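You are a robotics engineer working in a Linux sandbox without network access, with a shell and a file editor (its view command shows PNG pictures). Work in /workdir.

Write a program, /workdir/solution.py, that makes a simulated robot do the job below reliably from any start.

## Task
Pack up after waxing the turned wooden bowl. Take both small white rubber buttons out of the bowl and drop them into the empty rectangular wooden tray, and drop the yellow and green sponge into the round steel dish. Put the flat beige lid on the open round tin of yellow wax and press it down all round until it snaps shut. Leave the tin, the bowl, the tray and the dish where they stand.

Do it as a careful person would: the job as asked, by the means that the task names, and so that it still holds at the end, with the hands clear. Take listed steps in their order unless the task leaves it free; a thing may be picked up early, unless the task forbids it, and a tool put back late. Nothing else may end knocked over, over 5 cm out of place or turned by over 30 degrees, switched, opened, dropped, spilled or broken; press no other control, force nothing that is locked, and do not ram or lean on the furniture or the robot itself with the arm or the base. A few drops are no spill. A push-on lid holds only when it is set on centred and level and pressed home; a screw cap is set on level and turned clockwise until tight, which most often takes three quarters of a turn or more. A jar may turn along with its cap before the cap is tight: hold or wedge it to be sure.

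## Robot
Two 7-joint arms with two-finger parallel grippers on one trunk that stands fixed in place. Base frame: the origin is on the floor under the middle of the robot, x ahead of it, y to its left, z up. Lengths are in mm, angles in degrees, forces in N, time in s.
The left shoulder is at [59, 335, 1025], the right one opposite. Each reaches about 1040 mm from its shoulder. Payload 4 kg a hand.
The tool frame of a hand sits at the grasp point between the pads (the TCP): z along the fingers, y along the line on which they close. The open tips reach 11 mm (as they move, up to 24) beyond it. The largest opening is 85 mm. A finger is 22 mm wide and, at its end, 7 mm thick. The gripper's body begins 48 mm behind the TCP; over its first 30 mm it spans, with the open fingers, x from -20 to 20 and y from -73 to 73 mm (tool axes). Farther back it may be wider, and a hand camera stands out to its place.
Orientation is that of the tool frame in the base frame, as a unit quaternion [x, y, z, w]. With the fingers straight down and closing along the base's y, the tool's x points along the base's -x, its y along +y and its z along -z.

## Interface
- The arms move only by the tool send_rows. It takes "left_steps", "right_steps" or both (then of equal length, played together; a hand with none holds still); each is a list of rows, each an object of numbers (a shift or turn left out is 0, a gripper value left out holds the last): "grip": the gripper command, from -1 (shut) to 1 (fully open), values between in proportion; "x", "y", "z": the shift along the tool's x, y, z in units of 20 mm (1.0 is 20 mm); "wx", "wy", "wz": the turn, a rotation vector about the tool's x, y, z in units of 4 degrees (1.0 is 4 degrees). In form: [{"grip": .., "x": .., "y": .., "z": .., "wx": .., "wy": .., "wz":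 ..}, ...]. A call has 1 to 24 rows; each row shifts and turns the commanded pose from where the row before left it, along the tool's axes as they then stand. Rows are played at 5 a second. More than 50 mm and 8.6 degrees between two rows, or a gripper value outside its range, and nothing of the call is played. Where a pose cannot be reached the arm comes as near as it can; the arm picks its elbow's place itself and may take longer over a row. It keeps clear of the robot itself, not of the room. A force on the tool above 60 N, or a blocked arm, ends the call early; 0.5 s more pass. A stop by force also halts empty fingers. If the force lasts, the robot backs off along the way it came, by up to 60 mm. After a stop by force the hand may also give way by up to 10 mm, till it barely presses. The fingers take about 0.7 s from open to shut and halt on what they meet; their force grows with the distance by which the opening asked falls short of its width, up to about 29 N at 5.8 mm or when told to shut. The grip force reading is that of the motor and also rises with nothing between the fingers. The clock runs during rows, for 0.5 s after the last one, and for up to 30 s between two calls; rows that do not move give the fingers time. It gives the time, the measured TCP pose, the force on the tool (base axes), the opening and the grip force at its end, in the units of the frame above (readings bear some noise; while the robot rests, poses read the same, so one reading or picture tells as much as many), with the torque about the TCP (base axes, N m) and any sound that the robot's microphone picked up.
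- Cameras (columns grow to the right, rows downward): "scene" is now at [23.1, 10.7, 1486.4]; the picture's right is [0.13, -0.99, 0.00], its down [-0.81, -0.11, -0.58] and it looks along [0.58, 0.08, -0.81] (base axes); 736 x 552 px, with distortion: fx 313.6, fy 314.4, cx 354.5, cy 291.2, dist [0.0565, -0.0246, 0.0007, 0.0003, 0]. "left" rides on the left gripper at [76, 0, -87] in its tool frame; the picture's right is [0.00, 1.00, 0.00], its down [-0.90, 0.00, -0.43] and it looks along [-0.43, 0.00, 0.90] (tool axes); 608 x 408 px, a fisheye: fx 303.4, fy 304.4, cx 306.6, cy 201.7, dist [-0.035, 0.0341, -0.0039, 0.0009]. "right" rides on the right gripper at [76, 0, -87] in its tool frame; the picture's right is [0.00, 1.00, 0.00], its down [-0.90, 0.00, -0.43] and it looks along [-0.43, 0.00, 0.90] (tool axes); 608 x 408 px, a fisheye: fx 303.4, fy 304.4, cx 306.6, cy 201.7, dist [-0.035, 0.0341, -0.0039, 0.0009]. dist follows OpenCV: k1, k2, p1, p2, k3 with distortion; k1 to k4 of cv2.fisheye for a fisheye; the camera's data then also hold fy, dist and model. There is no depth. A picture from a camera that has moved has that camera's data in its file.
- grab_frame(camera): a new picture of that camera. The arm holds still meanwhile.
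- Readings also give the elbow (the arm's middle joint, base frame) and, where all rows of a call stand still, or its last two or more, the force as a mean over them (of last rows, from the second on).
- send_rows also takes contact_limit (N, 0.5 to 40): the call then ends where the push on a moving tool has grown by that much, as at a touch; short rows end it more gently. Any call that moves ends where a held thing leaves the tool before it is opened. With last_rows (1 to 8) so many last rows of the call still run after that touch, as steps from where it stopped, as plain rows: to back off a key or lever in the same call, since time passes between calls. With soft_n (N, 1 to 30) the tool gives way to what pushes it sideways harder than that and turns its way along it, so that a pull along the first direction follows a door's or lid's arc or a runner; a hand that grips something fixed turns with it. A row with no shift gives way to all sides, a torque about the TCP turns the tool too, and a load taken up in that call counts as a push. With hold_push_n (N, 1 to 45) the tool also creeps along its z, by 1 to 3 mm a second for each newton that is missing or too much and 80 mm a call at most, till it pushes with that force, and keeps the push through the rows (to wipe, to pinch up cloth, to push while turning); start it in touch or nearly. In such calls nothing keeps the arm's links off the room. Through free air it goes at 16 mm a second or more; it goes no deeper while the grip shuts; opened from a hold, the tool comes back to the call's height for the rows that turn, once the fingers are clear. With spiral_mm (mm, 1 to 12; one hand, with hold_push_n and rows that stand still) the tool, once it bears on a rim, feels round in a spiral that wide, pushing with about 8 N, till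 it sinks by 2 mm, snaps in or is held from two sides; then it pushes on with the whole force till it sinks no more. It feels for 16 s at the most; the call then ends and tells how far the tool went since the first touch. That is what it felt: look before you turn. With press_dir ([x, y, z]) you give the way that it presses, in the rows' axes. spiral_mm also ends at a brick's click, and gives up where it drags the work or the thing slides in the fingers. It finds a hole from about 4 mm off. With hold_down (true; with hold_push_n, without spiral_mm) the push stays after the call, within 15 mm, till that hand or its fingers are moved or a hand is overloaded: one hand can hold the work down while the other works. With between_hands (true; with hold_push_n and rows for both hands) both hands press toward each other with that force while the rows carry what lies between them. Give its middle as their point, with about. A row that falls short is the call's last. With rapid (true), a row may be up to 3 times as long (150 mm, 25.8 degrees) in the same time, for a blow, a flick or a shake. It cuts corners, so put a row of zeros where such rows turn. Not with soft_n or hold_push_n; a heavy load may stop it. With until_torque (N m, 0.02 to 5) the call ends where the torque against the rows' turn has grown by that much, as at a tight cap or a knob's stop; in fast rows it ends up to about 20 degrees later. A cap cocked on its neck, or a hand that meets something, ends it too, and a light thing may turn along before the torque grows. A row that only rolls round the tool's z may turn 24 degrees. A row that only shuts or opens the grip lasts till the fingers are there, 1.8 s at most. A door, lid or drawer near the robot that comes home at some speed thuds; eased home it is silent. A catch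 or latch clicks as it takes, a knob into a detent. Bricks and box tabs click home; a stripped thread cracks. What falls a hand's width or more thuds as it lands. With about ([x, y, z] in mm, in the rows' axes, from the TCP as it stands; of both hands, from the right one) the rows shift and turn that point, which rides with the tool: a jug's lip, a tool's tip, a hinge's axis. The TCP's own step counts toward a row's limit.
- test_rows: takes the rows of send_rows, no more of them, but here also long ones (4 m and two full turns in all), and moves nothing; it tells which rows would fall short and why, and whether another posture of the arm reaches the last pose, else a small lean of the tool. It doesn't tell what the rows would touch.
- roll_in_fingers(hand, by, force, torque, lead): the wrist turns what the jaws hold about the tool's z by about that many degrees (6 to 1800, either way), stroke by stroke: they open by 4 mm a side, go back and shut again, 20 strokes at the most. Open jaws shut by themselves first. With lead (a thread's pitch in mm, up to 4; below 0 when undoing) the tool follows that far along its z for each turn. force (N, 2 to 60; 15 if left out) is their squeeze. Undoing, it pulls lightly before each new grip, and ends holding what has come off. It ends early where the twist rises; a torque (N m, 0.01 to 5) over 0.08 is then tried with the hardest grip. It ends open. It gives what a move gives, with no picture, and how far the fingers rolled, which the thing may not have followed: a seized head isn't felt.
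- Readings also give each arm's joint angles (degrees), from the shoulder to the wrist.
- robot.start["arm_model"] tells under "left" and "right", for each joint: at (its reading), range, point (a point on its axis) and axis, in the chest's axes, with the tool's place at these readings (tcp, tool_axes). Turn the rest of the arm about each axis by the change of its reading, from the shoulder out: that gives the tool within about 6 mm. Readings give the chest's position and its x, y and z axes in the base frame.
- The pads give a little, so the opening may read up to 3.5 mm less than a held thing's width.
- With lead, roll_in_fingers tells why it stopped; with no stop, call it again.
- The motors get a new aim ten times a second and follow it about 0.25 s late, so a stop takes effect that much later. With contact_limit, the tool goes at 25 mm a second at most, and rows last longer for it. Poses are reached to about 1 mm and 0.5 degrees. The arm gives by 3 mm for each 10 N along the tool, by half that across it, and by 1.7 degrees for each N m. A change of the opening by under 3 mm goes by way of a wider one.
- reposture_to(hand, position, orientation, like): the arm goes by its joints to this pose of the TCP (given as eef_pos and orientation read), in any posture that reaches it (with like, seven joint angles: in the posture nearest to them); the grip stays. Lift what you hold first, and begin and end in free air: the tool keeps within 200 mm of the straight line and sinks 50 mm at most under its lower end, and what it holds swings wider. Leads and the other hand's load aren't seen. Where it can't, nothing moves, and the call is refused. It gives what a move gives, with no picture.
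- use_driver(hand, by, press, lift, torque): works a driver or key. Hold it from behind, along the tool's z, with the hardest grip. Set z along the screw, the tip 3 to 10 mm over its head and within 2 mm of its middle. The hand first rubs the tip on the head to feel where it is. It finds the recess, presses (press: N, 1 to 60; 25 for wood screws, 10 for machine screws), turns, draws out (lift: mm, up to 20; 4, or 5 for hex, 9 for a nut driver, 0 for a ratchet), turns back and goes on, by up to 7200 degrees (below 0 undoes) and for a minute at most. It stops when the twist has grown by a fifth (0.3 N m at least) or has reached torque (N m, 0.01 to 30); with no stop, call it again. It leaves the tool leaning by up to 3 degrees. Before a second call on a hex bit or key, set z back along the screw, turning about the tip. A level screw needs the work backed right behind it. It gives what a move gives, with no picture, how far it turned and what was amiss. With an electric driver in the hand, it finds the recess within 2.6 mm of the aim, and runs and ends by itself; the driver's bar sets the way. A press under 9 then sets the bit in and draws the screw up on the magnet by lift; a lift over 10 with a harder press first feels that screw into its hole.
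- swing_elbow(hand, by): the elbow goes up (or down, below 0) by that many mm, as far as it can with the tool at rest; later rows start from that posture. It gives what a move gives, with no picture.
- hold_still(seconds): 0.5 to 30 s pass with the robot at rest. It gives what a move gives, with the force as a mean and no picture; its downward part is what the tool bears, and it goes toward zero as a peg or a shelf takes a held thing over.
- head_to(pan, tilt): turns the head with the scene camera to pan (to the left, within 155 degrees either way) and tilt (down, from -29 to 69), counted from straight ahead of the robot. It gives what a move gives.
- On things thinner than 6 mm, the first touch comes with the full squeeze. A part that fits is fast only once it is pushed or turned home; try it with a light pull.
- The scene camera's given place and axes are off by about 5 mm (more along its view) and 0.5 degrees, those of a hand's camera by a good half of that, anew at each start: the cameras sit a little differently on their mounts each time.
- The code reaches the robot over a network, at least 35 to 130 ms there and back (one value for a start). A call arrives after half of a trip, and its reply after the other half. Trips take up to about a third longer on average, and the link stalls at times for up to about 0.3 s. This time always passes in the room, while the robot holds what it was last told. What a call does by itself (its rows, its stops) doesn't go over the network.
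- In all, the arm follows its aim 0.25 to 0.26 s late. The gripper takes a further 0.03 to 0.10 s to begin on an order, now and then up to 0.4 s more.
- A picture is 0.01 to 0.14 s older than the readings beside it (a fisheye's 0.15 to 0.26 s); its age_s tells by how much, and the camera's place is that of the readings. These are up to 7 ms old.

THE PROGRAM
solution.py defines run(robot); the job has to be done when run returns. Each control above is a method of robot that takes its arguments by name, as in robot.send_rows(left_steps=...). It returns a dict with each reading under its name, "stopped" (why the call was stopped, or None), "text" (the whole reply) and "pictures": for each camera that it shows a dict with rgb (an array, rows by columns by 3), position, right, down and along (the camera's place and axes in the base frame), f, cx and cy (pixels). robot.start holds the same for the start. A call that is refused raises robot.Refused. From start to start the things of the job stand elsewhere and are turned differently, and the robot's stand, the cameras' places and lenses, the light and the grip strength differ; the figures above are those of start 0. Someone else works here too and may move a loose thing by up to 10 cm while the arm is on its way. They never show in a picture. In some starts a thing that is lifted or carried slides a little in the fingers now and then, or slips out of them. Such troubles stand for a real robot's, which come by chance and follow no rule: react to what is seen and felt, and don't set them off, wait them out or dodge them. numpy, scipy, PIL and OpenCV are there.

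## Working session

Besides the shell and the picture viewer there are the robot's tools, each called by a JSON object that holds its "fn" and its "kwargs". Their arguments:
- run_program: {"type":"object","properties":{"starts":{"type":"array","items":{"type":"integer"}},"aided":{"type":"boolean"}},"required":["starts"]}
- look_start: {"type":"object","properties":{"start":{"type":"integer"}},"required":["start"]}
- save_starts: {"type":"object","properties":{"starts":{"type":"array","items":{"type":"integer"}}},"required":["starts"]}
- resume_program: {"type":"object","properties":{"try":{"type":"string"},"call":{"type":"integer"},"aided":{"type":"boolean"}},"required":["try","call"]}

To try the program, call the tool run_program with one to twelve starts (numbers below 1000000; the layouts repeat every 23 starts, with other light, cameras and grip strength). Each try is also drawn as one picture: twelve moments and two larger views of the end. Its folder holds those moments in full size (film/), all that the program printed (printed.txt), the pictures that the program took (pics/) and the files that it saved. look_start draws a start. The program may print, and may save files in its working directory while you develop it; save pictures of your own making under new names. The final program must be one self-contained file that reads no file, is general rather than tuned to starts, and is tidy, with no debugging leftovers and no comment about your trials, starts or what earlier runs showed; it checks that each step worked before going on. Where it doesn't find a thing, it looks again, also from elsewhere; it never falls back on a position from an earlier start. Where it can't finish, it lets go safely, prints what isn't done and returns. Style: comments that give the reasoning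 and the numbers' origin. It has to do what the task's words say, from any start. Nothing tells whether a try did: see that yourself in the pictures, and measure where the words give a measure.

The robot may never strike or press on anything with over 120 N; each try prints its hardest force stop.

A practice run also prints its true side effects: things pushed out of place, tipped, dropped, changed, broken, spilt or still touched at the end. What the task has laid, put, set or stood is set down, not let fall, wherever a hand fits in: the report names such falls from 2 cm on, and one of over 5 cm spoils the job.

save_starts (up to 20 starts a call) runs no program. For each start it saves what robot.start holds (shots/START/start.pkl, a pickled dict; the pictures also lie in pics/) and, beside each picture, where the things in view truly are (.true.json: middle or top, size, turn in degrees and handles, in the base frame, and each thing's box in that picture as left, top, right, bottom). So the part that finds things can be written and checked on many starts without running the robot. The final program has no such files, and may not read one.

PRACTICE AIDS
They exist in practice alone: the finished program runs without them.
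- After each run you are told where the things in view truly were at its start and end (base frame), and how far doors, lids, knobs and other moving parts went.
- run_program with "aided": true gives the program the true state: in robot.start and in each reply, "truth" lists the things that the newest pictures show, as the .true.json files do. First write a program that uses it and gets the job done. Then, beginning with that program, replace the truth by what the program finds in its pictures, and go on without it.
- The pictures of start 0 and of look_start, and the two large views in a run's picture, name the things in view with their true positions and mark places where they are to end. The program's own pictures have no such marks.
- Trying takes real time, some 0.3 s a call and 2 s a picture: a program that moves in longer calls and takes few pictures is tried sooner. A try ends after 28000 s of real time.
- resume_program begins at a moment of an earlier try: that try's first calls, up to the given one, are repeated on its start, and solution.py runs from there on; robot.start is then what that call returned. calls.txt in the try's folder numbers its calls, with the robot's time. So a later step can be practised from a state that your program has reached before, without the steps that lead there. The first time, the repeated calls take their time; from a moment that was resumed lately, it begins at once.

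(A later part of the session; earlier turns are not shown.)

```bash
cd /workdir && cat src/b_vision.py
```

```text
# ================================ Seeing ================================

@dataclass
class Spot:
    """Where a thing was seen: the middle of its top and the bearing of its long side. The small
    things also get their length, width and height as they lie."""
    at: np.ndarray
    yaw: float = 0.0
    size: tuple = ()


class View:
    """One picture with its camera model. `mount` corrects the camera's stated place: a shift
    and a turn, both in the camera's own axes."""

    def __init__(self, picture, mount=np.zeros(6), grey=None):
        self.picture = picture
        self.rgb = np.asarray(picture["rgb"], np.float32)
        self.correct(mount)
        self.grey = self.bench_colour(grey)

    def correct(self, mount):
        stated = np.column_stack([self.picture[k] for k in ("right", "down", "along")])
        self.eye = np.asarray(self.picture["position"], float) + stated @ mount[:3]
        self.axes = stated @ turn(mount[3:])

    def pixels(self, points):
        p, k = self.picture, self.picture["dist"]
        x, y, z = np.moveaxis((np.asarray(points, float) - self.eye) @ self.axes, -1, 0)
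        if p["model"] == "fisheye":
            r = np.hypot(x, y) + 1e-9
            angle = np.minimum(np.arctan2(r, z), 1.4)
            scale = angle * np.polyval([k[3], k[2], k[1], k[0], 1], angle ** 2) / r
            u, v = x * scale, y * scale
        else:
            x, y = x / np.maximum(z, 1.0), y / np.maximum(z, 1.0)
            r2 = np.minimum(x * x + y * y, 2.5)     # the polynomial folds back outside the picture
            scale = np.polyval([k[4], k[1], k[0], 1], r2)
            u = x * scale + 2 * k[2] * x * y + k[3] * (r2 + 2 * x * x)
            v = y * scale + k[2] * (r2 + 2 * y * y) + 2 * k[3] * x * y
        return np.stack([p["cx"] + p["f"] * u, p["cy"] + p["fy"] * v], -1)

    def on_level(self, pixels, z):
        """The points at height z that these pixels show."""
        p = self.picture
        matrix = np.array([[p["f"], 0, p["cx"]], [0, p["fy"], p["cy"]], [0, 0, 1.0]])
        undo = cv2.fisheye.undistortPoints if p["model"] == "fisheye" else cv2.undistortPoints
        flat = undo(np.asarray(pixels, float).reshape(-1, 1, 2), matrix, np.asarray(p["dist"], float))
        rays = np.column_stack([flat[:, 0], np.ones(len(flat))]) @ self.axes.T
        return self.eye + rays * ((z - self.eye[2]) / rays[:, 2])[:, None]

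    def sample(self, points):
        """The colours seen toward a 2D array of points; black outside the picture."""
        uv = self.pixels(points).astype(np.float32)
        return cv2.remap(self.rgb, uv[..., 0], uv[..., 1], cv2.INTER_LINEAR)

    def bench_colour(self, earlier):
        """The grey bench top is the white balance: it is the commonest nearly neutral colour.
        Where little of it shows, the same camera's earlier value serves."""
        colours = self.sample(level_grid(WORK_AREA, BENCH_Z, 5.0)).reshape(-1, 3)
        colours = colours[(colours.min(1) > 55) & (colours.max(1) < 235)]
        tints = np.log(colours[:, :2] / colours[:, 1:])
        bins = np.arange(-0.2, 0.21, 0.02)
        counts = ndimage.gaussian_filter(np.histogram2d(*tints.T, bins=bins)[0], 1.0)
        commonest = bins[list(np.unravel_index(counts.argmax(), counts.shape))] + 0.01
        bench = colours[np.linalg.norm(tints - commonest, axis=1) < 0.05]
        if len(bench) >= 1000:
            return np.median(bench, axis=0)
        return np.full(3, 140.0) if earlier is None else earlier


def level_grid(area, z, step):
    x, y = np.meshgrid(np.arange(area[0], area[1], step), np.arange(area[2], area[3], step), indexing="ij")
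    return np.stack([x, y, np.full_like(x, z)], -1)


class Tints:
    """Materials at some points of a view, told apart by log colour ratios against the bench.
    Measured (red/green, green/blue): cherry wood 0.35, 0.42; wax 0.17, 0.7; lid and tray 0.09,
    0.32; scouring side of the sponge -0.5, 0.38; steel and white rubber about 0, 0.1. The black
    fingers have a log brightness under -1."""

    def __init__(self, view, points):
        self.points = points
        colour = view.sample(points)
        r, g, b = np.moveaxis(np.log((colour + 1) / view.grey), -1, 0)
        r = np.where(colour[..., 0] > 247, np.maximum(r, g + 0.05), r)      # red is the first to be clipped
        self.red, self.yellow, self.light = red, yellow, light = r - g, g - b, g
        self.lit = light > -1.0
        self.wood = self.lit & (red > 0.22) & (yellow > 0.22) & (yellow < red + 0.3)
        # A lamp's sheen makes the wax and the lid both brighter and paler.
        glare = colour[..., 1] > 240
        palest = np.where(glare, 0.24, np.interp(light, [0.05, 0.3], [0.45, 0.24]))
        self.wax = (light > -0.35) & (red > -0.02) & (red < 0.28) & (yellow > palest)
        palest = np.where(glare, 0.11, 0.19)
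        self.beige = (light > -0.7) & (red > -0.02) & (red < 0.19) & (yellow > palest) & (yellow < 0.5)
        self.green = (light > -1.4) & (red < -0.25) & (yellow > 0.15)
        self.foam = self.lit & (red > -0.05) & (red < 0.32) & (yellow > red + 0.45)
        self.neutral = self.lit & (red > -0.15) & (red < 0.15) & (yellow > -0.15) & (yellow < 0.24)


def top_view(view, z, near=None, span=240.0, step=2.0):
    """The picture laid flat at height z: round `near`, or over the whole work area."""
    area = WORK_AREA if near is None else (near[0] - span, near[0] + span, near[1] - span, near[1] + span)
    return Tints(view, level_grid(area, z, step))


def offsets(radius, step=2.0):
    line = np.arange(-np.ceil(radius / step), np.ceil(radius / step) + 1) * step
    return np.meshgrid(line, line, indexing="ij")


def weigh(values, weights):
    """At every cell, the sum of `values` by the `weights` laid there."""
    return cv2.filter2D(values.astype(np.float32), -1, weights.astype(np.float32), borderType=cv2.BORDER_CONSTANT)


def share(values, shape):
    return weigh(values, shape / shape.sum())


def best_cell(flat, scores, enough, yaw=0.0):
    cell = np.unravel_index(scores.argmax(), scores.shape)
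    return Spot(flat.points[cell].copy(), yaw) if scores[cell] >= enough else None


def round_patch(material, inner, radius, unwanted=None):
    """Scores a ring of the material, from `inner` to `radius`, with nothing unwanted (by default,
    more of the same) just outside."""
    r = np.hypot(*offsets(radius + 14))
    return (share(material, (r >= inner) & (r <= radius))
            - share(material if unwanted is None else unwanted, (r > radius) & (r <= radius + 14)))


def find_bowl(view, near=None):
    flat = top_view(view, BOWL_RIM_Z, near)
    return best_cell(flat, round_patch(flat.wood, 0.8 * BOWL_RADIUS, BOWL_RADIUS), 0.55)


def find_tin(view, near=None):
    """A disc of wax with the wood of its block showing round it."""
    flat = top_view(view, WAX_Z, near)
    r = np.hypot(*offsets(WAX_RADIUS + 24))
    on_wood = share(flat.wood, (r > WAX_RADIUS + 4) & (r < WAX_RADIUS + 24)) > 0.2
    return best_cell(flat, round_patch(flat.wax, 0, WAX_RADIUS) * on_wood, 0.65)


def find_blank(view, near):
    flat = top_view(view, BLANK_TOP_Z, near, 150.0)
    return best_cell(flat, round_patch(flat.wood | flat.wax, 0.7 * BLANK_RADIUS, BLANK_RADIUS), 0.55)


def find_lid(view, near=None, on_tin=False):
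    """The lid shines, so its tint runs from the tray's to the wax's. Until it is on the tin, a
    disc with wood round it is the wax."""
    flat = top_view(view, LID_ON_Z if on_tin else BENCH_Z + LID_HEIGHT, near)
    brass = flat.beige | flat.wax
    unwanted = brass if on_tin else brass | flat.wood
    return best_cell(flat, round_patch(brass, 0.6 * LID_RADIUS, LID_RADIUS, unwanted), 0.65)


def find_tray(view, near=None):
    flat = top_view(view, TRAY_RIM_Z, near)
    x, y = offsets(np.hypot(*TRAY_SIZE) / 2 + 16)
    best = None
    for yaw in np.arange(0.0, 180.0, 4.0):
        c, s, _ = heading(yaw)
        outside = np.maximum(abs(c * x + s * y) - TRAY_SIZE[0] / 2, abs(c * y - s * x) - TRAY_SIZE[1] / 2)
        scores = (share(flat.beige, (outside <= 0) & (outside > -24))
                  - share(flat.beige, (outside > 0) & (outside <= 12)))
        if best is None or scores.max() > best[0].max():
            best = scores, yaw
    return best_cell(flat, best[0], 0.52, best[1])


def find_dish(view, near=None):
    """Steel has the bench's colour, so the dish is known by its outline: edges that run along a
    circle of its size, with a colourless wall inside them that is darker than the bench."""
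    flat = top_view(view, DISH_RIM_Z, near)
    gx, gy = (ndimage.gaussian_filter(flat.light, 0.8, order=order) for order in ((1, 0), (0, 1)))
    strength = gx ** 2 + gy ** 2 + 0.015 ** 2       # weaker slopes than this are grain
    x, y = offsets(DISH_RADIUS + 2)
    r = np.hypot(x, y) + 1e-6
    rim = abs(r - DISH_RADIUS) <= 2.0
    outline = sum(weigh(g / strength, rim * n / r ** 2 / rim.sum())
                  for g, n in ((gx * gx - gy * gy, x * x - y * y), (2 * gx * gy, 2 * x * y)))
    wall = share(flat.neutral & (flat.light < -0.12), (r > DISH_RADIUS - 16) & (r < DISH_RADIUS - 3))
    return best_cell(flat, outline * (wall > 0.4), 0.5)


FINDERS = {"bowl": find_bowl, "tin": find_tin, "lid": find_lid, "tray": find_tray, "dish": find_dish}


# A level disc is given by its visible radius and the mix of red, green and blue that sets it off
# best: the wax from the tin's white rim, the lid from both the bench and the wood.
WAX_DISC, LID_DISC = (WAX_RADIUS, (0.0, 1.0, -1.0)), (45.75, (-1.0, 2.0, -1.0))


def rim_pixels(view, centre, disc, slack):
    """Pixels on the outline of a disc. Along spokes, the outline is where the disc's tint falls
    off fastest; spokes that meet a dark finger are left out."""
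    radius, mix = disc
    radii = np.arange(radius - slack - 3, radius + slack + 3, 0.2)
    spokes = centre + heading(np.arange(0.0, 360.0, 2.0))[:, None] * radii[None, :, None]
    colour = view.sample(spokes) / view.grey
    tint = colour @ mix
    fall = -ndimage.gaussian_filter1d(tint, 2.5, axis=1, order=1)
    index, edge = np.arange(len(spokes)), 15 + fall[:, 15:-15].argmax(1)
    inside, outside = tint[index, edge - 12], tint[index, edge + 12]
    good = (inside > 0.1) & (outside < 0.7 * inside) & (colour[index, edge + 12, 1] > 0.27)
    return view.pixels(spokes[index, edge][good])


def fit_disc(view, guess, disc):
    """The middle of a level disc at a known height, to a fraction of a pixel. None if under a
    third of its outline shows."""
    centre = np.array(guess, float)
    for slack in (7.0, 3.0):
        pixels = rim_pixels(view, centre, disc, slack)
        if len(pixels) < 60:
            return None
        points = view.on_level(pixels, centre[2])[:, :2]
        fit = least_squares(lambda x: np.linalg.norm(points - x[:2], axis=1) - x[2], [*centre[:2], disc[0]],
                            loss="cauchy", f_scale=0.3)
        centre = at_height(fit.x, centre[2])
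    return centre if np.median(abs(fit.fun)) < 0.6 and abs(fit.x[2] - disc[0]) < 3.0 else None


def fit_lid(view, guess):
    """From close by, the lid's outline gives its height and its slant too. Returns the middle of
    its top and a level vector that points uphill, whose length is the slope; or None."""
    pose = np.array([*guess, 0.0, 0.0])
    for slack, levelling in ((8.0, 30.0), (5.0, 3.0), (4.0, 0.0)):     # the slant is let go by stages
        pixels = rim_pixels(view, pose[:3], LID_DISC, slack)
        if len(pixels) < 60:
            return None
        rays = view.on_level(pixels, pose[2]) - view.eye

        def misfit(x):
            normal = UP - at_height(x[3:], 0.0)
            points = view.eye + rays * ((x[:3] - view.eye) @ normal / (rays @ normal))[:, None]
            return np.r_[np.linalg.norm(points - x[:3], axis=1) - LID_DISC[0], levelling * x[3:]]

        fit = least_squares(misfit, pose, loss="soft_l1" if levelling else "cauchy", f_scale=0.2,
                            x_scale=[1, 1, 1, 0.02, 0.02])
        pose = fit.x
    return (pose[:3], at_height(pose[3:], 0.0)) if np.median(abs(fit.fun)) < 0.4 else None


def fit_mount(views, centres):
    """A hand camera's true mounting from several views of the wax disc: only the right one makes
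    all outlines meet in one circle. Its stated error (3 mm, 0.3 degrees) is a weak prior.
    Gives the mounting and how far the outlines still disagree."""
    outlines = [rim_pixels(view, centre, WAX_DISC, 3.0) for view, centre in zip(views, centres)]

    def misfit(x):
        errors = []
        for view, pixels in zip(views, outlines):
            view.correct(x[:6])
            errors.append(np.linalg.norm(view.on_level(pixels, WAX_Z)[:, :2] - x[6:8], axis=1) - x[8])
        return np.concatenate(errors + [x[:3] / 6, x[3:6] / 0.6])

    fit = least_squares(misfit, np.r_[np.zeros(6), np.mean(centres, axis=0)[:2], WAX_RADIUS],
                        loss="soft_l1", f_scale=0.5)
    return fit.x[:6], at_height(fit.x[6:8], WAX_Z), float(np.sqrt(np.mean(fit.fun[:-6] ** 2)))


def morph(image, operation, radius):
    disc = np.hypot(*offsets(radius, 1.0)) <= radius
    return cv2.morphologyEx(image.astype(np.float32), operation, disc.astype(np.uint8))


def patches(mask, least, most):
    """The connected parts of a mask with an area between two bounds, each with a ring round it."""
    labels, _ = ndimage.label(mask)
    for label, area in enumerate(np.bincount(labels.ravel())):
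        if label and least <= area <= most:
            away = ndimage.distance_transform_edt(labels != label)
            yield away == 0, (away > 3) & (away < 9)


def oblong(points):
    """Middle, length, width and bearing of the smallest rectangle round some level points."""
    middle, (a, b), angle = cv2.minAreaRect(points[:, :2].astype(np.float32))
    return at_height(middle, points[0, 2]), max(a, b), min(a, b), angle if a >= b else angle + 90


def find_sponge(view, near, floor_z, span=110.0):
    """The sponge shows green from above, unless it has tumbled and shows its yellow foam."""
    flat = top_view(view, floor_z + SPONGE_SIZE[2], near, span, 1.0)
    for mask in (flat.green, flat.green | flat.foam):
        for patch, _ in patches(ndimage.binary_opening(mask, iterations=2), 800, 3400):
            middle, length, width, yaw = oblong(flat.points[patch])
            size = min(((SPONGE_SIZE[a], SPONGE_SIZE[b], SPONGE_SIZE[3 - a - b]) for a, b in ((0, 1), (0, 2), (1, 2))),
                       key=lambda s: np.hypot(s[0] - length, s[1] - width))
            if np.hypot(size[0] - length, size[1] - width) < 12:
                return [Spot(view.on_level(view.pixels(middle), floor_z + size[2])[0], yaw, size)]
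    return []


def button_spot(view, toward, floor_z, yaw, size):
    """What shows of a lying button is centred half way up it; of a standing one, nearer its top."""
    middle = view.on_level(view.pixels(toward), floor_z + size[2] * (0.5 if size == LYING_BUTTON else 0.7))[0]
    return Spot(at_height(middle, floor_z + size[2]), yaw, size)


def find_buttons(view, near, floor_z, span=110.0):
    """On wood a button is a spot less yellow than everything round it. From above, a standing one
    is round; a lying one shows 27 mm of rubber and head. A spot too large for one is two that touch."""
    flat = top_view(view, floor_z + BUTTON_WIDTH / 2, near, span, 1.0)
    pale = flat.lit & (abs(flat.red) < 0.2) & (flat.yellow > -0.2) & (flat.yellow < 0.3)
    mask = pale & (morph(flat.yellow, cv2.MORPH_BLACKHAT, 22) > 0.15)
    found = []
    for patch, ring in patches(morph(morph(mask, cv2.MORPH_CLOSE, 3), cv2.MORPH_OPEN, 4), 170, 1100):
        if np.mean(flat.yellow[ring] > np.median(flat.yellow[patch]) + 0.12) < 0.75:
            continue
        whole = flat.points[patch]
        along = (whole - whole.mean(0)) @ heading(oblong(whole)[3])
        for points in ([whole] if len(whole) < 620 else [whole[along < 0], whole[along >= 0]]):
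            spread, directions = np.linalg.eigh(np.cov(points[:, :2].T))
            width, length = 3.75 * np.sqrt(spread)      # between a disc's 4 and a rectangle's 3.46
            if not (11 < width < 25 and length < 40):
                continue
            size = LYING_BUTTON if length > 1.27 * width else STANDING_BUTTON
            found.append(button_spot(view, points.mean(0), floor_z, bearing(directions[:, 1]), size))
    return found


def button_patterns():
    """How a button shows from above, as (bearing, size, brightness, window). Lying, it is 14 mm of
    bright rubber, a dark gap and 8 mm of steel head; standing, it is a bright disc."""
    x, y = offsets(28, 1.0)
    for yaw in np.arange(0.0, 360.0, 15.0):
        c, s, _ = heading(yaw)
        along, across = c * x + s * y + 2, abs(c * y - s * x)
        brightness = (1.0 * ((abs(along) < 7) & (across < 9)) + 0.8 * ((abs(along - 15) < 4) & (across < 7.5))
                      - 0.3 * ((abs(along - 9) < 2) & (across > 3) & (across < 9)))
        yield yaw, LYING_BUTTON, brightness, (along > -12) & (along < 23) & (across < 14)
    yield 0.0, STANDING_BUTTON, 1.0 * (np.hypot(x, y) < 10), np.hypot(x, y) < 17


def find_fallen_buttons(view, near, floor_z, span):
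    """On the grey bench a button is known by its pattern, with which it correlates by 0.6 to 0.85."""
    flat = top_view(view, floor_z + BUTTON_WIDTH / 2, near, span, 1.0)
    light = np.clip(flat.light, -0.8, 0.6)
    patterns, scores = list(button_patterns()), []
    for _, _, brightness, window in patterns:
        weights = window * (brightness - brightness[window].mean()) / brightness[window].std() / window.sum()
        spread = np.sqrt(share(light ** 2, window) - share(light, window) ** 2 + 0.06 ** 2)     # 0.06 is grain
        scores.append(weigh(light, weights) / spread)
    r = np.hypot(*offsets(18, 1.0))
    pale = flat.lit & (abs(flat.red - 0.03) < 0.12) & (abs(flat.yellow - 0.1) < 0.18)
    clear_of_fingers = share(~flat.lit, r < 18) < 0.15
    best = np.max(scores, axis=0) * (share(pale, r < 6) > 0.9) * clear_of_fingers
    found = []
    for i, j in np.argwhere((best > 0.5) & (best == ndimage.maximum_filter(best, 31))):
        yaw, size = patterns[np.argmax([score[i, j] for score in scores])][:2]
        found.append(button_spot(view, flat.points[i, j], floor_z, yaw, size))
        found[-1].dbg = round(float(best[i, j]), 2)
    return found
```

```bash
cd /workdir && cat src/c_motion.py src/d_plan.py
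```

```text
# ================================ Moving ================================

def row_between(position, axes, next_position, next_axes):
    """The row that takes a tool from one pose to the next, in units of 20 mm and 4 degrees."""
    shift = axes.T @ (next_position - position) / 20.0
    twist = Rotation.from_matrix(axes.T @ next_axes).as_rotvec(degrees=True) / 4.0
    return dict(zip(("x", "y", "z", "wx", "wy", "wz"), map(float, [*shift, *twist])))


def look_pose(hand, target, distance, spin=0.0, lean=12.0, aim=8.0):
    """A pose whose camera has the target `aim` degrees above the picture's middle, clear of the
    fingers, or with aim=None straight below it. The hand leans out as far as its reach needs."""
    front = bearing(target - SHOULDER[hand])
    for tilt in np.arange(lean, 66.0, 3.0):
        axes = attitude(front + spin, tilt * heading(front))
        sight = -UP if aim is None else axes @ turn([0, aim - CAMERA_PITCH, 0]) @ UP
        position = target - distance * sight - axes @ CAMERA_AT
        if reach_to_spare(hand, position, axes) > 0:
            break
    return position, axes


def overhead(hand, position, axes, z):
    """The pose at height z over this one, drawn back toward the shoulder where the arm is too
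    short for it. On the way it may stretch 10 mm further than it would for a grasp."""
    point = at_height(position, z)
    while reach_to_spare(hand, point, axes) < -10:
        point -= 2.0 * heading(bearing(point - SHOULDER[hand]))
    return point, axes


class Arms:
    """Straight moves of one hand or both, each starting from the pose last read."""

    def __init__(self, robot):
        self.robot = robot
        self.now = robot.start
        self.heard = set()
        self.parked = set()
        self.travel_z = TRAVEL_Z

    def note(self, reply):
        self.now = reply
        for line in reply["text"].splitlines():
            if line.startswith("heard"):
                self.heard.update(re.findall(r"\w+", line))

    def pose(self, hand):
        return (np.array(self.now[hand + "_eef_pos"], float),
                Rotation.from_quat(self.now[hand + "_orientation"]).as_matrix())

    def force(self, hand):
        return np.array(self.now[hand + "_wrist_force"], float)

    def opening(self, hand):
        return self.now[hand + "_grip_width"]

    def is_holding(self, hand):
        """Empty fingers either meet or, at rest, read a grip force of 0.1 N; the sponge gives 3 N."""
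        return self.opening(hand) > 2.0 and self.now[hand + "_grasp_force"] > 1.0

    def rest(self):
        """Lets the arms come to rest, so that a picture and the readings agree."""
        self.note(self.robot.hold_still(seconds=0.5))

    def send(self, rows, **options):
        """Plays each hand's rows, 24 to a call. False if something ended them early."""
        for first in range(0, len(next(iter(rows.values()))), 24):
            batch = {hand + "_steps": steps[first:first + 24] for hand, steps in rows.items()}
            self.note(self.robot.send_rows(**batch, **options))
            if self.now["stopped"]:
                return False
        return True

    def grip(self, hand, opening):
        self.send({hand: [{"grip": float(np.clip(2 * opening / FULL_OPENING - 1, -1, 1))}]})

    def path(self, hand, position, axes):
        """The way to a pose as a function of 0 to 1, with its length and its turn. The last joint
        is at zero when the camera faces away from the shoulder, so the hand always turns through
        that side and never runs into the joint's limit."""
        start, start_axes = self.pose(hand)
        (spin0, lean0), (spin1, lean1) = spin_and_lean(start_axes), spin_and_lean(axes)
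        wound = self.now[hand + "_joint angles"][6] * (1 if hand == "right" else -1)
        front0, front1 = bearing(start - SHOULDER[hand]), bearing(position - SHOULDER[hand])
        spin0 = front0 + wound + wrap(spin0 - front0 - wound)
        spin1 = front1 + wrap(spin1 - front1)

        def pose_at(t):
            return start + t * (position - start), attitude(spin0 + t * (spin1 - spin0), lean0 + t * (lean1 - lean0))

        return pose_at, np.linalg.norm(position - start), abs(spin1 - spin0) + np.linalg.norm(lean1 - lean0)

    def move(self, goals, step=40.0, **options):
        """Takes hands to their poses in rows of `step` mm and 8 degrees at most."""
        paths = {hand: self.path(hand, *goal) for hand, goal in goals.items()}
        count = int(np.ceil(max(max(length / step, angle / 8.0, 1) for _, length, angle in paths.values())))
        rows = {}
        for hand, (pose_at, _, _) in paths.items():
            poses = [pose_at(k / count) for k in range(count + 1)]
            rows[hand] = [row_between(*a, *b) for a, b in zip(poses, poses[1:])]
        return self.send(rows, **options)

    def go(self, goals, step=40.0, within=8.0):
        """A move through free air that has to arrive; it is repeated to get within so many mm."""
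        for _ in range(3):
            if not self.move(goals, step):
                raise Trouble(f"a move ended early: {self.now['stopped']}")
            miss = max(np.linalg.norm(self.pose(hand)[0] - goal[0]) for hand, goal in goals.items())
            if miss <= within:
                return
        if miss > 8.0:
            raise Trouble("a pose is out of reach")

    def rise(self, hand, z, step=20.0):
        """Where the hand has to draw back on the way up, it first climbs out of the dish's depth."""
        position, axes = self.pose(hand)
        if position[2] < z - 55 and apart(overhead(hand, position, axes, z)[0], position) > 0:
            self.go({hand: overhead(hand, position, axes, position[2] + 45)}, step)
        if position[2] < z - 5:
            self.go({hand: overhead(hand, position, axes, z)}, step)

    def swing(self, hand, position, axes, halvings=2):
        """A long move by the joints, which ends with the elbow straight up. In straight rows past
        the shoulder the arm may twist itself up to its joints' limits. The robot refuses an arc
        that bulges too far from the straight line; that one is gone in two halves."""
        side, front = 1 if hand == "right" else -1, bearing(position - WRIST_TO_TCP * axes[:, 2] - SHOULDER[hand])
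        spin, lean = spin_and_lean(axes)
        like = [side * front, 35.0, 0.0, 75.0, 0.0, 70.0 - lean @ heading(front), side * wrap(spin - front)]
        try:
            self.note(self.robot.reposture_to(hand=hand, position=position.tolist(), like=[float(q) for q in like],
                                              orientation=Rotation.from_matrix(axes).as_quat().tolist()))
        except self.robot.Refused as refusal:
            log("REFUSED", hand, self.pose(hand)[0], position, halvings, refusal)
            if not halvings:
                raise Trouble(f"a move was refused: {refusal}") from refusal
            pose_at = self.path(hand, position, axes)[0]
            self.swing(hand, *pose_at(0.5), halvings - 1)
            self.swing(hand, position, axes, halvings - 1)
        if self.now["stopped"]:
            raise Trouble(f"a move ended early: {self.now['stopped']}")

    def travel(self, hand, position, axes, within=8.0):
        """Up, across and down."""
        self.rise(hand, self.travel_z)
        if hand in self.parked:
            self.parked.remove(hand)
            self.swing(hand, *overhead(hand, position, axes, max(position[2], SWING_Z)))
        elif abs(self.now[hand + "_joint angles"][2]) > 45:     # the elbow sinks sideways over many moves
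            self.note(self.robot.swing_elbow(hand=hand, by=150.0))
            log("elbow", hand, self.now[hand + "_joint angles"])
        if position[2] < self.travel_z - 5:
            self.go({hand: overhead(hand, position, axes, self.travel_z)})
        self.go({hand: (position, axes)}, within=within)

    def lower(self, hand, position, axes, limit=2.0):
        """Moves slowly toward a pose. True if the hand or its load met something on the way."""
        return not self.move({hand: (position, axes)}, step=4.0, contact_limit=limit)

    def park(self, *hands):
        """Beside the trunk, short of the bench, where the head camera sees past the arms."""
        for hand in hands:
            if hand not in self.parked:
                side = np.sign(SHOULDER[hand][1])
                self.rise(hand, SWING_Z, 30.0)
                self.swing(hand, np.array([330.0, 620.0 * side, 1130.0]), attitude(20.0 * side))
                self.parked.add(hand)


# ================================ Choosing poses ================================

def hand_points(opening):
    """Points on the outside of a hand, in tool axes: closely set on the fingers, which thicken
    toward their links, and loosely on the body, the wrist and the camera."""
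    points = []
    for back in (0, 6, 12, 18, 26, 34, 44):
        thickness = FINGER_END + 0.6 * max(0, back - 14)
        across = np.linspace(-1, 1, 5) * (FINGER_HALF_WIDTH + 3 * (back > 20))
        points += [(x, side * y, tip_reach(opening) - back)
                   for x in across for y in (opening / 2, opening / 2 + thickness) for side in (-1, 1)]
    points += [(x, y, z) for x in (-20, 20) for y in np.linspace(-73, 73, 7) for z in (-48, -78)]
    points += [(*(45 * heading(angle))[:2], z) for angle in range(0, 360, 30) for z in (-85, -120, -170, -230)]
    points += [CAMERA_AT + (x, y, z) for x in (-20, 20) for y in (-22, 22) for z in (-25, 10)]
    return np.array(points, float)


# Obstacles are functions that give the distance of points from them. Each reaches down to the
# bench, so a pose that is clear of them can also be reached straight from above.

def column(centre, radius, top):
    return lambda p: np.maximum(np.linalg.norm(p[..., :2] - centre[:2], axis=-1) - radius, p[..., 2] - top)


def outside_of(points, spot, size):
    """How far points lie outside a level rectangle; below zero within it."""
    along, across = (abs((points - spot.at) @ heading(spot.yaw + angle)) for angle in (0, 90))
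    return np.maximum(along - size[0] / 2, across - size[1] / 2)


def small_thing(spot):
    if spot.size[0] == spot.size[1]:
        return column(spot.at, spot.size[0] / 2, spot.at[2])
    return lambda p: np.maximum(outside_of(p, spot, spot.size), p[..., 2] - spot.at[2])


def basin(spot, radius, inside):
    def distance(p):
        r = np.linalg.norm(p[..., :2] - spot.at[:2], axis=-1)
        from_wall = np.interp(p[..., 2], inside[1], inside[0], right=np.inf) - r
        return np.maximum(r - radius, np.minimum(p[..., 2] - np.interp(r, *inside), from_wall))
    return distance


def tray_walls(spot):
    def distance(p):
        outside = outside_of(p, spot, TRAY_SIZE)
        hollow = np.minimum(-outside - TRAY_WALL, p[..., 2] - TRAY_FLOOR_Z)
        return np.maximum.reduce([outside, hollow, p[..., 2] - TRAY_RIM_Z])
    return distance


def clearance(obstacles, positions, axes, opening):
    """The least distance from a hand to the obstacles, for one pose or for a stack of them."""
    points = positions[..., None, :] + hand_points(opening) @ np.swapaxes(axes, -1, -2)
    return np.min([obstacle(points).min(-1) for obstacle in obstacles], axis=0)


def attitudes(hand, point):
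    """A stack of ways to hold the hand over a point, and what speaks against each. A lean about
    the closing line leaves the pads upright and costs little; a lean along it costs more."""
    front = bearing(point - SHOULDER[hand])
    choices = [(spin, pitch, roll) for spin in range(-100, 101, 10) for pitch in range(-40, 51, 5)
               for roll in (-24, -16, -8, 0, 8, 16, 24)]
    spin, pitch, roll = np.array(choices, float).T
    upright = np.stack([heading(front + spin), heading(front + spin - 90), -UP + 0 * heading(spin)], -1)
    axes = upright @ Rotation.from_euler("XY", np.column_stack([roll, pitch]), degrees=True).as_matrix()
    return axes, 0.005 * abs(spin) + 0.03 * abs(pitch) + 0.12 * abs(roll)


def plan_grasp(hand, thing, obstacles, failed):
    """The grasp from above that leaves the most room round the fingers, up to 6 mm, and is
    otherwise the most upright and the deepest. It shuns the closing lines (bearings) that have
    `failed`. Gives the score, the position, the axes, the thing's width between the fingers, and
    their opening."""
    all_axes, all_costs = attitudes(hand, thing.at)
    closing = np.degrees(np.arctan2(all_axes[:, 1, 1], all_axes[:, 0, 1]))
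    all_costs += sum(8.0 * (abs(wrap(closing - line, 180)) < 30) for line in failed)
    length, width, height = thing.size
    sides = [(width, 0 * closing)] if length == width else [
        (width, abs(wrap(closing - thing.yaw - 90, 180))), (length, abs(wrap(closing - thing.yaw, 180)))]
    best = (-np.inf,)
    for span, askew in sides:
        for raised in (4.0, 8.0, 12.0):
            if raised > height - 11:
                continue
            # The pads meet the thing 8 mm behind their tips; their lowest corner stays `raised`
            # over the thing's foot.
            positions = thing.at - (tip_reach(span) - 8) * all_axes[:, :, 2]
            tips = hand_points(span)[:20]
            positions[:, 2] = thing.at[2] - height + raised - (all_axes[:, 2] @ tips.T).min(1)
            usable = (askew <= 12) & (reach_to_spare(hand, positions, all_axes) > 3)
            if not usable.any():
                continue
            positions, axes = positions[usable], all_axes[usable]
            costs = all_costs[usable] + 0.1 * askew[usable] + 0.15 * raised
            costs += 3.0 * (thing.size == LYING_BUTTON and span == length)     # held by its screw, it may pop out
            swept = clearance(obstacles, positions, axes, span)     # all the way that the fingers close
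            for gap in np.minimum([4.0, 6.0, 9.0, 15.0, 22.0], (FULL_OPENING - span) / 2):
                swept = np.minimum(swept, clearance(obstacles, positions, axes, span + 2 * gap))
                room = np.minimum(swept, clearance([small_thing(thing)], positions, axes, span + 2 * gap))
                scores = np.minimum(room, 6.0) - costs + 0.1 * min(gap, 9.0) + 0.01 * gap
                k = scores.argmax()
                if scores[k] > best[0]:
                    best = scores[k], positions[k], axes[k], span, span + 2 * gap
    if len(best) == 1:
        raise Trouble("it lies out of reach")
    return best


def plan_release(hand, foot, hold, obstacles):
    """The pose that stands a held thing on the point `foot`, tilted as little as reach and room
    allow."""
    axes, costs = attitudes(hand, foot)
    positions = foot - axes @ hold.foot
    usable = reach_to_spare(hand, positions, axes) > 3
    if not usable.any():
        raise Trouble("its place is out of reach")
    positions, axes, costs = positions[usable], axes[usable], costs[usable]
    tilt = np.degrees(np.arccos(np.clip(axes[:, 2] @ hold.up, -1, 1)))
    room = np.minimum(clearance(obstacles, positions + 4 * UP, axes, hold.opening), 6.0)
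    k = (room - 0.3 * tilt - 0.2 * costs).argmax()
    return positions[k], axes[k]
```

```bash
cd /workdir && cat src/e_bench.py src/f_small.py; cat dev/sub.py
```

```text
# ================================ Keeping track of the bench ================================

GAZES = ((4, 45), (28, 48), (-22, 48), (0, 33), (0, 58))    # the head's pan and tilt


class Bench:
    """Where the large things were last seen, and the ways of looking for them."""

    def __init__(self, arms):
        self.arms = arms
        self.things = {}
        self.mounts = {}
        self.greys = {}
        self.lid_height_error = 0.0
        self.gazes = itertools.cycle(GAZES)

    def look(self, camera):
        self.arms.rest()
        picture = self.arms.robot.grab_frame(camera=camera)["pictures"][camera]
        view = View(picture, self.mounts.get(camera, np.zeros(6)), self.greys.get(camera))
        self.greys[camera] = view.grey
        return view

    def look_at(self, hand, target, distance, **manner):
        self.arms.travel(hand, *look_pose(hand, target, distance, **manner))
        return self.look(hand)

    def survey(self, names):
        """Looks over the bench with the head, turning it until all these things are seen. No two
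        surveys begin with the same view, so a mistaken find is not repeated."""
        missing = list(names)
        for pan, tilt in itertools.islice(self.gazes, len(GAZES)):
            self.arms.robot.head_to(pan=pan, tilt=tilt)
            view = self.look("scene")
            seen = {name: FINDERS[name](view) for name in missing}
            self.things.update({name: spot for name, spot in seen.items() if spot})
            missing = [name for name in missing if not seen[name]]
            if not missing:
                break

    def locate(self, name, hand, distance=250.0, aim=8.0):
        """Measures a thing from right above. If it is not where it was, the hand looks from higher
        up and then the head looks. Gives the view that showed it."""
        for attempt in range(3):
            if name in self.things:
                for extra in (0.0, 0.0, 140.0, 0.0):
                    expected = self.things[name].at
                    view = self.look_at(hand, expected, distance + extra, aim=aim, spin=25.0 * attempt)
                    spot = FINDERS[name](view, expected)
                    if spot:
                        self.things[name] = spot
                        if not extra and apart(spot.at, expected) < 35:
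                            return view
            self.arms.rise(hand, TRAVEL_Z + 150, 40.0)
            self.survey([name])
        raise Trouble(f"the {name} is not to be seen")

    def calibrate(self, hand):
        """Finds a hand camera's true mounting from five views of the wax, and the tin with it.
        Turns show the sideways error, the slanted and the far view the error in depth."""
        for _ in range(3):
            view = self.locate("tin", hand, 260.0)
            views, centres = [], []
            for manner in (None, (200.0, -80.0, 12.0), (190.0, 0.0, 52.0), (180.0, 0.0, 12.0), (200.0, 80.0, 12.0)):
                if manner:
                    view = self.look_at(hand, self.things["tin"].at, manner[0], spin=manner[1], lean=manner[2])
                spot = find_tin(view, self.things["tin"].at) or self.things["tin"]
                centre = fit_disc(view, spot.at, WAX_DISC)
                if centre is None:
                    break
                views.append(view)
                centres.append(centre)
            else:
                mount, centre, disagreement = fit_mount(views, centres)
                if disagreement < 0.4:      # more than that, and the tin has moved between the views
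                    log("mount", hand, mount, centre, disagreement, T("tin of"))
                    self.mounts[hand], self.things["tin"] = mount, Spot(centre)
                    blank = find_blank(views[0], centre)
                    self.things["blank"] = blank or Spot(centre)
                    return
        raise Trouble("the tin cannot be measured")

    def measure_tin(self):
        """With the right camera, which will also centre the lid, so that its errors cancel."""
        view = self.locate("tin", "right", 170.0)
        centre = fit_disc(view, self.things["tin"].at, WAX_DISC)
        log("tin", self.things["tin"].at, centre, T("tin of"))
        if centre is not None:
            self.things["tin"] = Spot(centre)

    def measure_lid(self, view, guess):
        """Blur and glare make the lid look up to 3 mm too low; the error found on the bench is
        taken off."""
        seen = fit_lid(view, guess + self.lid_height_error * UP)
        return seen and (seen[0] - self.lid_height_error * UP, seen[1])

    def obstacles(self):
        shapes = {"bowl": lambda spot: basin(spot, BOWL_RADIUS, BOWL_INSIDE),
                  "dish": lambda spot: basin(spot, DISH_RADIUS, DISH_INSIDE),
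                  "tray": tray_walls,
                  "blank": lambda spot: column(spot.at, BLANK_RADIUS, BLANK_TOP_Z),
                  "tin": lambda spot: column(spot.at, LID_RADIUS, TIN_TOP_Z)}
        return [shape(self.things[name]) for name, shape in shapes.items() if name in self.things]

    def holds(self, name, point):
        """Whether a point lies within the bowl, the dish or the tray."""
        spot = self.things[name]
        if name == "tray":
            return outside_of(point, spot, TRAY_SIZE) < -TRAY_WALL / 2
        return apart(point, spot.at) < {"bowl": BOWL_RADIUS, "dish": DISH_RADIUS}[name] - 8

    def floor_under(self, point):
        for name, inside in (("bowl", BOWL_INSIDE), ("dish", DISH_INSIDE)):
            if name in self.things and self.holds(name, point):
                return float(np.interp(apart(point, self.things[name].at), *inside))
        if "tray" in self.things and self.holds("tray", point):
            return TRAY_FLOOR_Z
        if "blank" in self.things and apart(point, self.things["blank"].at) < BLANK_RADIUS:
            return BLANK_TOP_Z
        return BENCH_Z


# ================================ The buttons and the sponge ================================

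@dataclass(frozen=True)
class Kind:
    """One sort of small thing, and how it is handled."""
    name: str
    count: int
    container: str
    hand: str
    find: Callable
    find_fallen: Callable
    squeezed_to: float      # of its width; 0 is the full grip
    carry_z: float          # the TCP's height on the way
    look_from: float        # the camera's distance from the container before setting it down


# A button that falls bounces far, so it is carried just over the bowl's rim. The sponge has to
# pass the tin, and the full grip would crush it flat.
BUTTONS = Kind("button", 2, "tray", "left", find_buttons, find_fallen_buttons, 0.0, BOWL_RIM_Z + 57, 195.0)
SPONGE = Kind("sponge", 1, "dish", "right", find_sponge, find_sponge, 0.5, TRAVEL_Z, 250.0)
FLOORS = {"bowl": BOWL_INSIDE[1][0], "dish": DISH_INSIDE[1][0], "tray": TRAY_FLOOR_Z}
APPROACH = 62.0         # the bowl's depth and a margin: so far above its goal a hand slows down


@dataclass
class Hold:
    """A thing in the fingers: the opening that frees it, its foot and its upright in tool axes,
    and the pose in which it was taken."""
    opening: float
    foot: np.ndarray
    up: np.ndarray
    taken_at: tuple


def contents(bench, view, kind, container):
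    found = kind.find(view, bench.things[container].at, FLOORS[container])
    return [thing for thing in found if bench.holds(container, thing.at)]


def look_into(bench, hand, container):
    """Looks straight down into a container, and gives the small things in it by kind."""
    bench.arms.rise(hand, TRAVEL_Z)
    bench.arms.grip(hand, FULL_OPENING)
    bench.locate(container, hand)
    view = bench.look_at(hand, at_height(bench.things[container].at, FLOORS[container] + 25), 190.0, aim=None)
    return {kind: contents(bench, view, kind, container) for kind in (BUTTONS, SPONGE)}


def look_for_stray(bench, kind, lost_at):
    """Searches the bench for a fallen thing, in a ring of views round the place where it was lost
    (a button rolls 10 cm and more). A find has to show again in the same place, from right above
    or from a step aside; a lamp's gleam on the floor moves with the camera. Gives the thing,
    followed by its neighbours."""
    bowl = bench.things["bowl"].at
    back = bowl[0] + 60      # tall tools stand further back

    def strays(near, floor_z, distance=200.0, span=70.0, aside=0.0):
        view = bench.look_at(kind.hand, near + aside * heading(bearing(near - bowl)), distance, aim=None)
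        found = [thing for thing in kind.find_fallen(view, near, floor_z, span) if thing.at[0] < back
                 and apart(thing.at, SHOULDER[kind.hand]) < 900 and not bench.holds(kind.container, thing.at)]
        return sorted(found, key=lambda thing: apart(thing.at, near))

    for shift in [np.zeros(3), *(170.0 * heading(np.arange(0.0, 360.0, 60.0)))]:
        middle = at_height(lost_at + shift, BENCH_Z)
        middle[0] = np.clip(middle[0], back - 260, back - 20)
        if apart(middle, SHOULDER[kind.hand]) > 860:
            continue
        for find in strays(middle, BENCH_Z, 320.0, 160.0):
            sightings = [find]
            for aside in (0.0, 50.0):
                close = strays(sightings[-1].at, bench.floor_under(find.at), aside=aside)
                log("  find", find.at, aside, close and (close[0].at, close[0].size))
                if any(apart(thing.at, earlier.at) < 10 for thing in close[:1] for earlier in sightings):
                    return close
                sightings += [thing for thing in close[:1] if apart(thing.at, find.at) < 45]
    return []


def pick_up(bench, kind, choices, neighbours, failed):
    """Takes the easiest of these things. `failed` lists the closing lines of the grasps that have
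    gone wrong since the last good one."""
    arms, hand = bench.arms, kind.hand
    plans = []
    for thing in choices:
        obstacles = bench.obstacles() + [small_thing(other) for other in neighbours if other is not thing]
        plans.append((*plan_grasp(hand, thing, obstacles, failed), thing))
    position, axes, width, opening, thing = max(plans, key=lambda plan: plan[0])[1:]
    log("plan", position, spin_and_lean(axes), opening, thing.at, thing.size, T("gripping"), T("sponge"))
    failed.append(bearing(axes[:, 1]))
    arms.grip(hand, opening)
    arms.travel(hand, position + APPROACH * UP, axes, within=1.5)
    arms.lower(hand, position, axes)
    log("at", arms.pose(hand)[0] - position, arms.force(hand))
    if arms.pose(hand)[0][2] > position[2] + thing.size[2] / 2:
        raise Trouble("the fingers met something on the way down")
    arms.grip(hand, kind.squeezed_to * width)
    log("gripped", arms.opening(hand), arms.now[hand + "_grasp_force"], arms.force(hand))
    # A hard thing has to read its own width: more would be a container's wall caught along with it.
    fits = kind.squeezed_to > 0 or any(abs(arms.opening(hand) - side) < 3.5 for side in thing.size)
    if not (arms.is_holding(hand) and fits):
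        arms.grip(hand, opening)
        raise Trouble("the fingers did not close on it")
    failed.clear()
    position, axes = arms.pose(hand)
    foot = thing.at - thing.size[2] * UP
    return Hold(max(width, arms.opening(hand)) + 14, axes.T @ (foot - position), axes.T @ UP, (position, axes))


def set_down(bench, kind, hold):
    """Lowers the held thing until it touches its container's floor, and only then lets go."""
    arms, hand, container = bench.arms, kind.hand, kind.container
    touched_early = None
    for _ in range(3):
        view = bench.locate(container, hand, kind.look_from, aim=14.0)
        if not arms.is_holding(hand):
            raise Trouble("it slipped out")
        spot = bench.things[container]
        foot = at_height(spot.at, FLOORS[container])
        if kind.count > 1:      # one to each half, so that they do not meet
            there = contents(bench, view, kind, container)
            foot = max((foot + along * heading(spot.yaw) for along in (-30.0, 30.0)),
                       key=lambda point: min([apart(point, other.at) for other in there], default=0.0))
        position, axes = plan_release(hand, foot, hold, bench.obstacles())
        arms.travel(hand, position + APPROACH * UP, axes, within=3.0)
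        arms.lower(hand, position - 10 * UP, axes)
        log("set", arms.pose(hand)[0] - position, spin_and_lean(axes), arms.opening(hand), arms.now[hand + "_grasp_force"])
        # An early touch is the rim of a container that was moved, or else the thing has slid
        # down in the fingers: a second look tells which.
        if arms.pose(hand)[0][2] < position[2] + 13 or touched_early is not None and apart(touched_early, foot) < 6:
            arms.grip(hand, hold.opening)
            return
        touched_early = foot
    raise Trouble(f"the floor of the {container} cannot be reached")


def deliver(bench, kind, hold):
    """Takes a held thing to its container. If that fails and the thing is still held, it is set
    down where it came from."""
    arms, hand = bench.arms, kind.hand
    arms.travel_z = kind.carry_z
    try:
        set_down(bench, kind, hold)
    except Trouble:
        arms.rest()
        if arms.is_holding(hand):
            position, axes = hold.taken_at
            arms.travel(hand, position + APPROACH * UP, axes, within=3.0)
            arms.lower(hand, position, axes)
            arms.grip(hand, hold.opening)
        raise
    finally:
        arms.travel_z = TRAVEL_Z


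def put_away(bench, kind):
    """Moves things of one kind until the hand camera sees all of them in their container."""
    def count_there():
        return len(look_into(bench, kind.hand, kind.container)[kind])

    moved, arrived, failed = 0, 0, []
    places = []     # where a missing thing may lie, the likeliest last
    for _ in range(kind.count + 7):
        try:
            seen = look_into(bench, kind.hand, "bowl")
            choices, neighbours = seen[kind], seen[BUTTONS] + seen[SPONGE]
            if not choices:
                if arrived >= kind.count or count_there() >= kind.count:
                    return
                places = places or [bench.things[kind.container].at, bench.things["bowl"].at]
            while places and not choices:
                neighbours = look_for_stray(bench, kind, places.pop())
                choices = neighbours[:1]
            if not choices:
                break
            deliver(bench, kind, pick_up(bench, kind, choices, neighbours, failed))
            moved, arrived = moved + 1, count_there()
            log("there", arrived, T("gripping"), T("sponge"))
            if min(moved, arrived) >= kind.count:
                return
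        except Trouble as trouble:
            print(f"Trying again with the {kind.name}: {trouble}.")
            places = places or [bench.things[name].at for name in (kind.container, "bowl") if name in bench.things]
            places.append(bench.arms.pose(kind.hand)[0])
    raise Trouble(f"not every {kind.name} was seen there")
def sub(f,*pairs):
    s=open(f).read()
    for a,b in zip(pairs[::2],pairs[1::2]):
        assert a in s,(f,a)
        s=s.replace(a,b,1)
    open(f,'w').write(s)
def cut(f,a,b,new):
    s=open(f).read(); i=s.index(a); j=s.index(b,i) if b else len(s)
    open(f,'w').write(s[:i]+new+s[j:])
```

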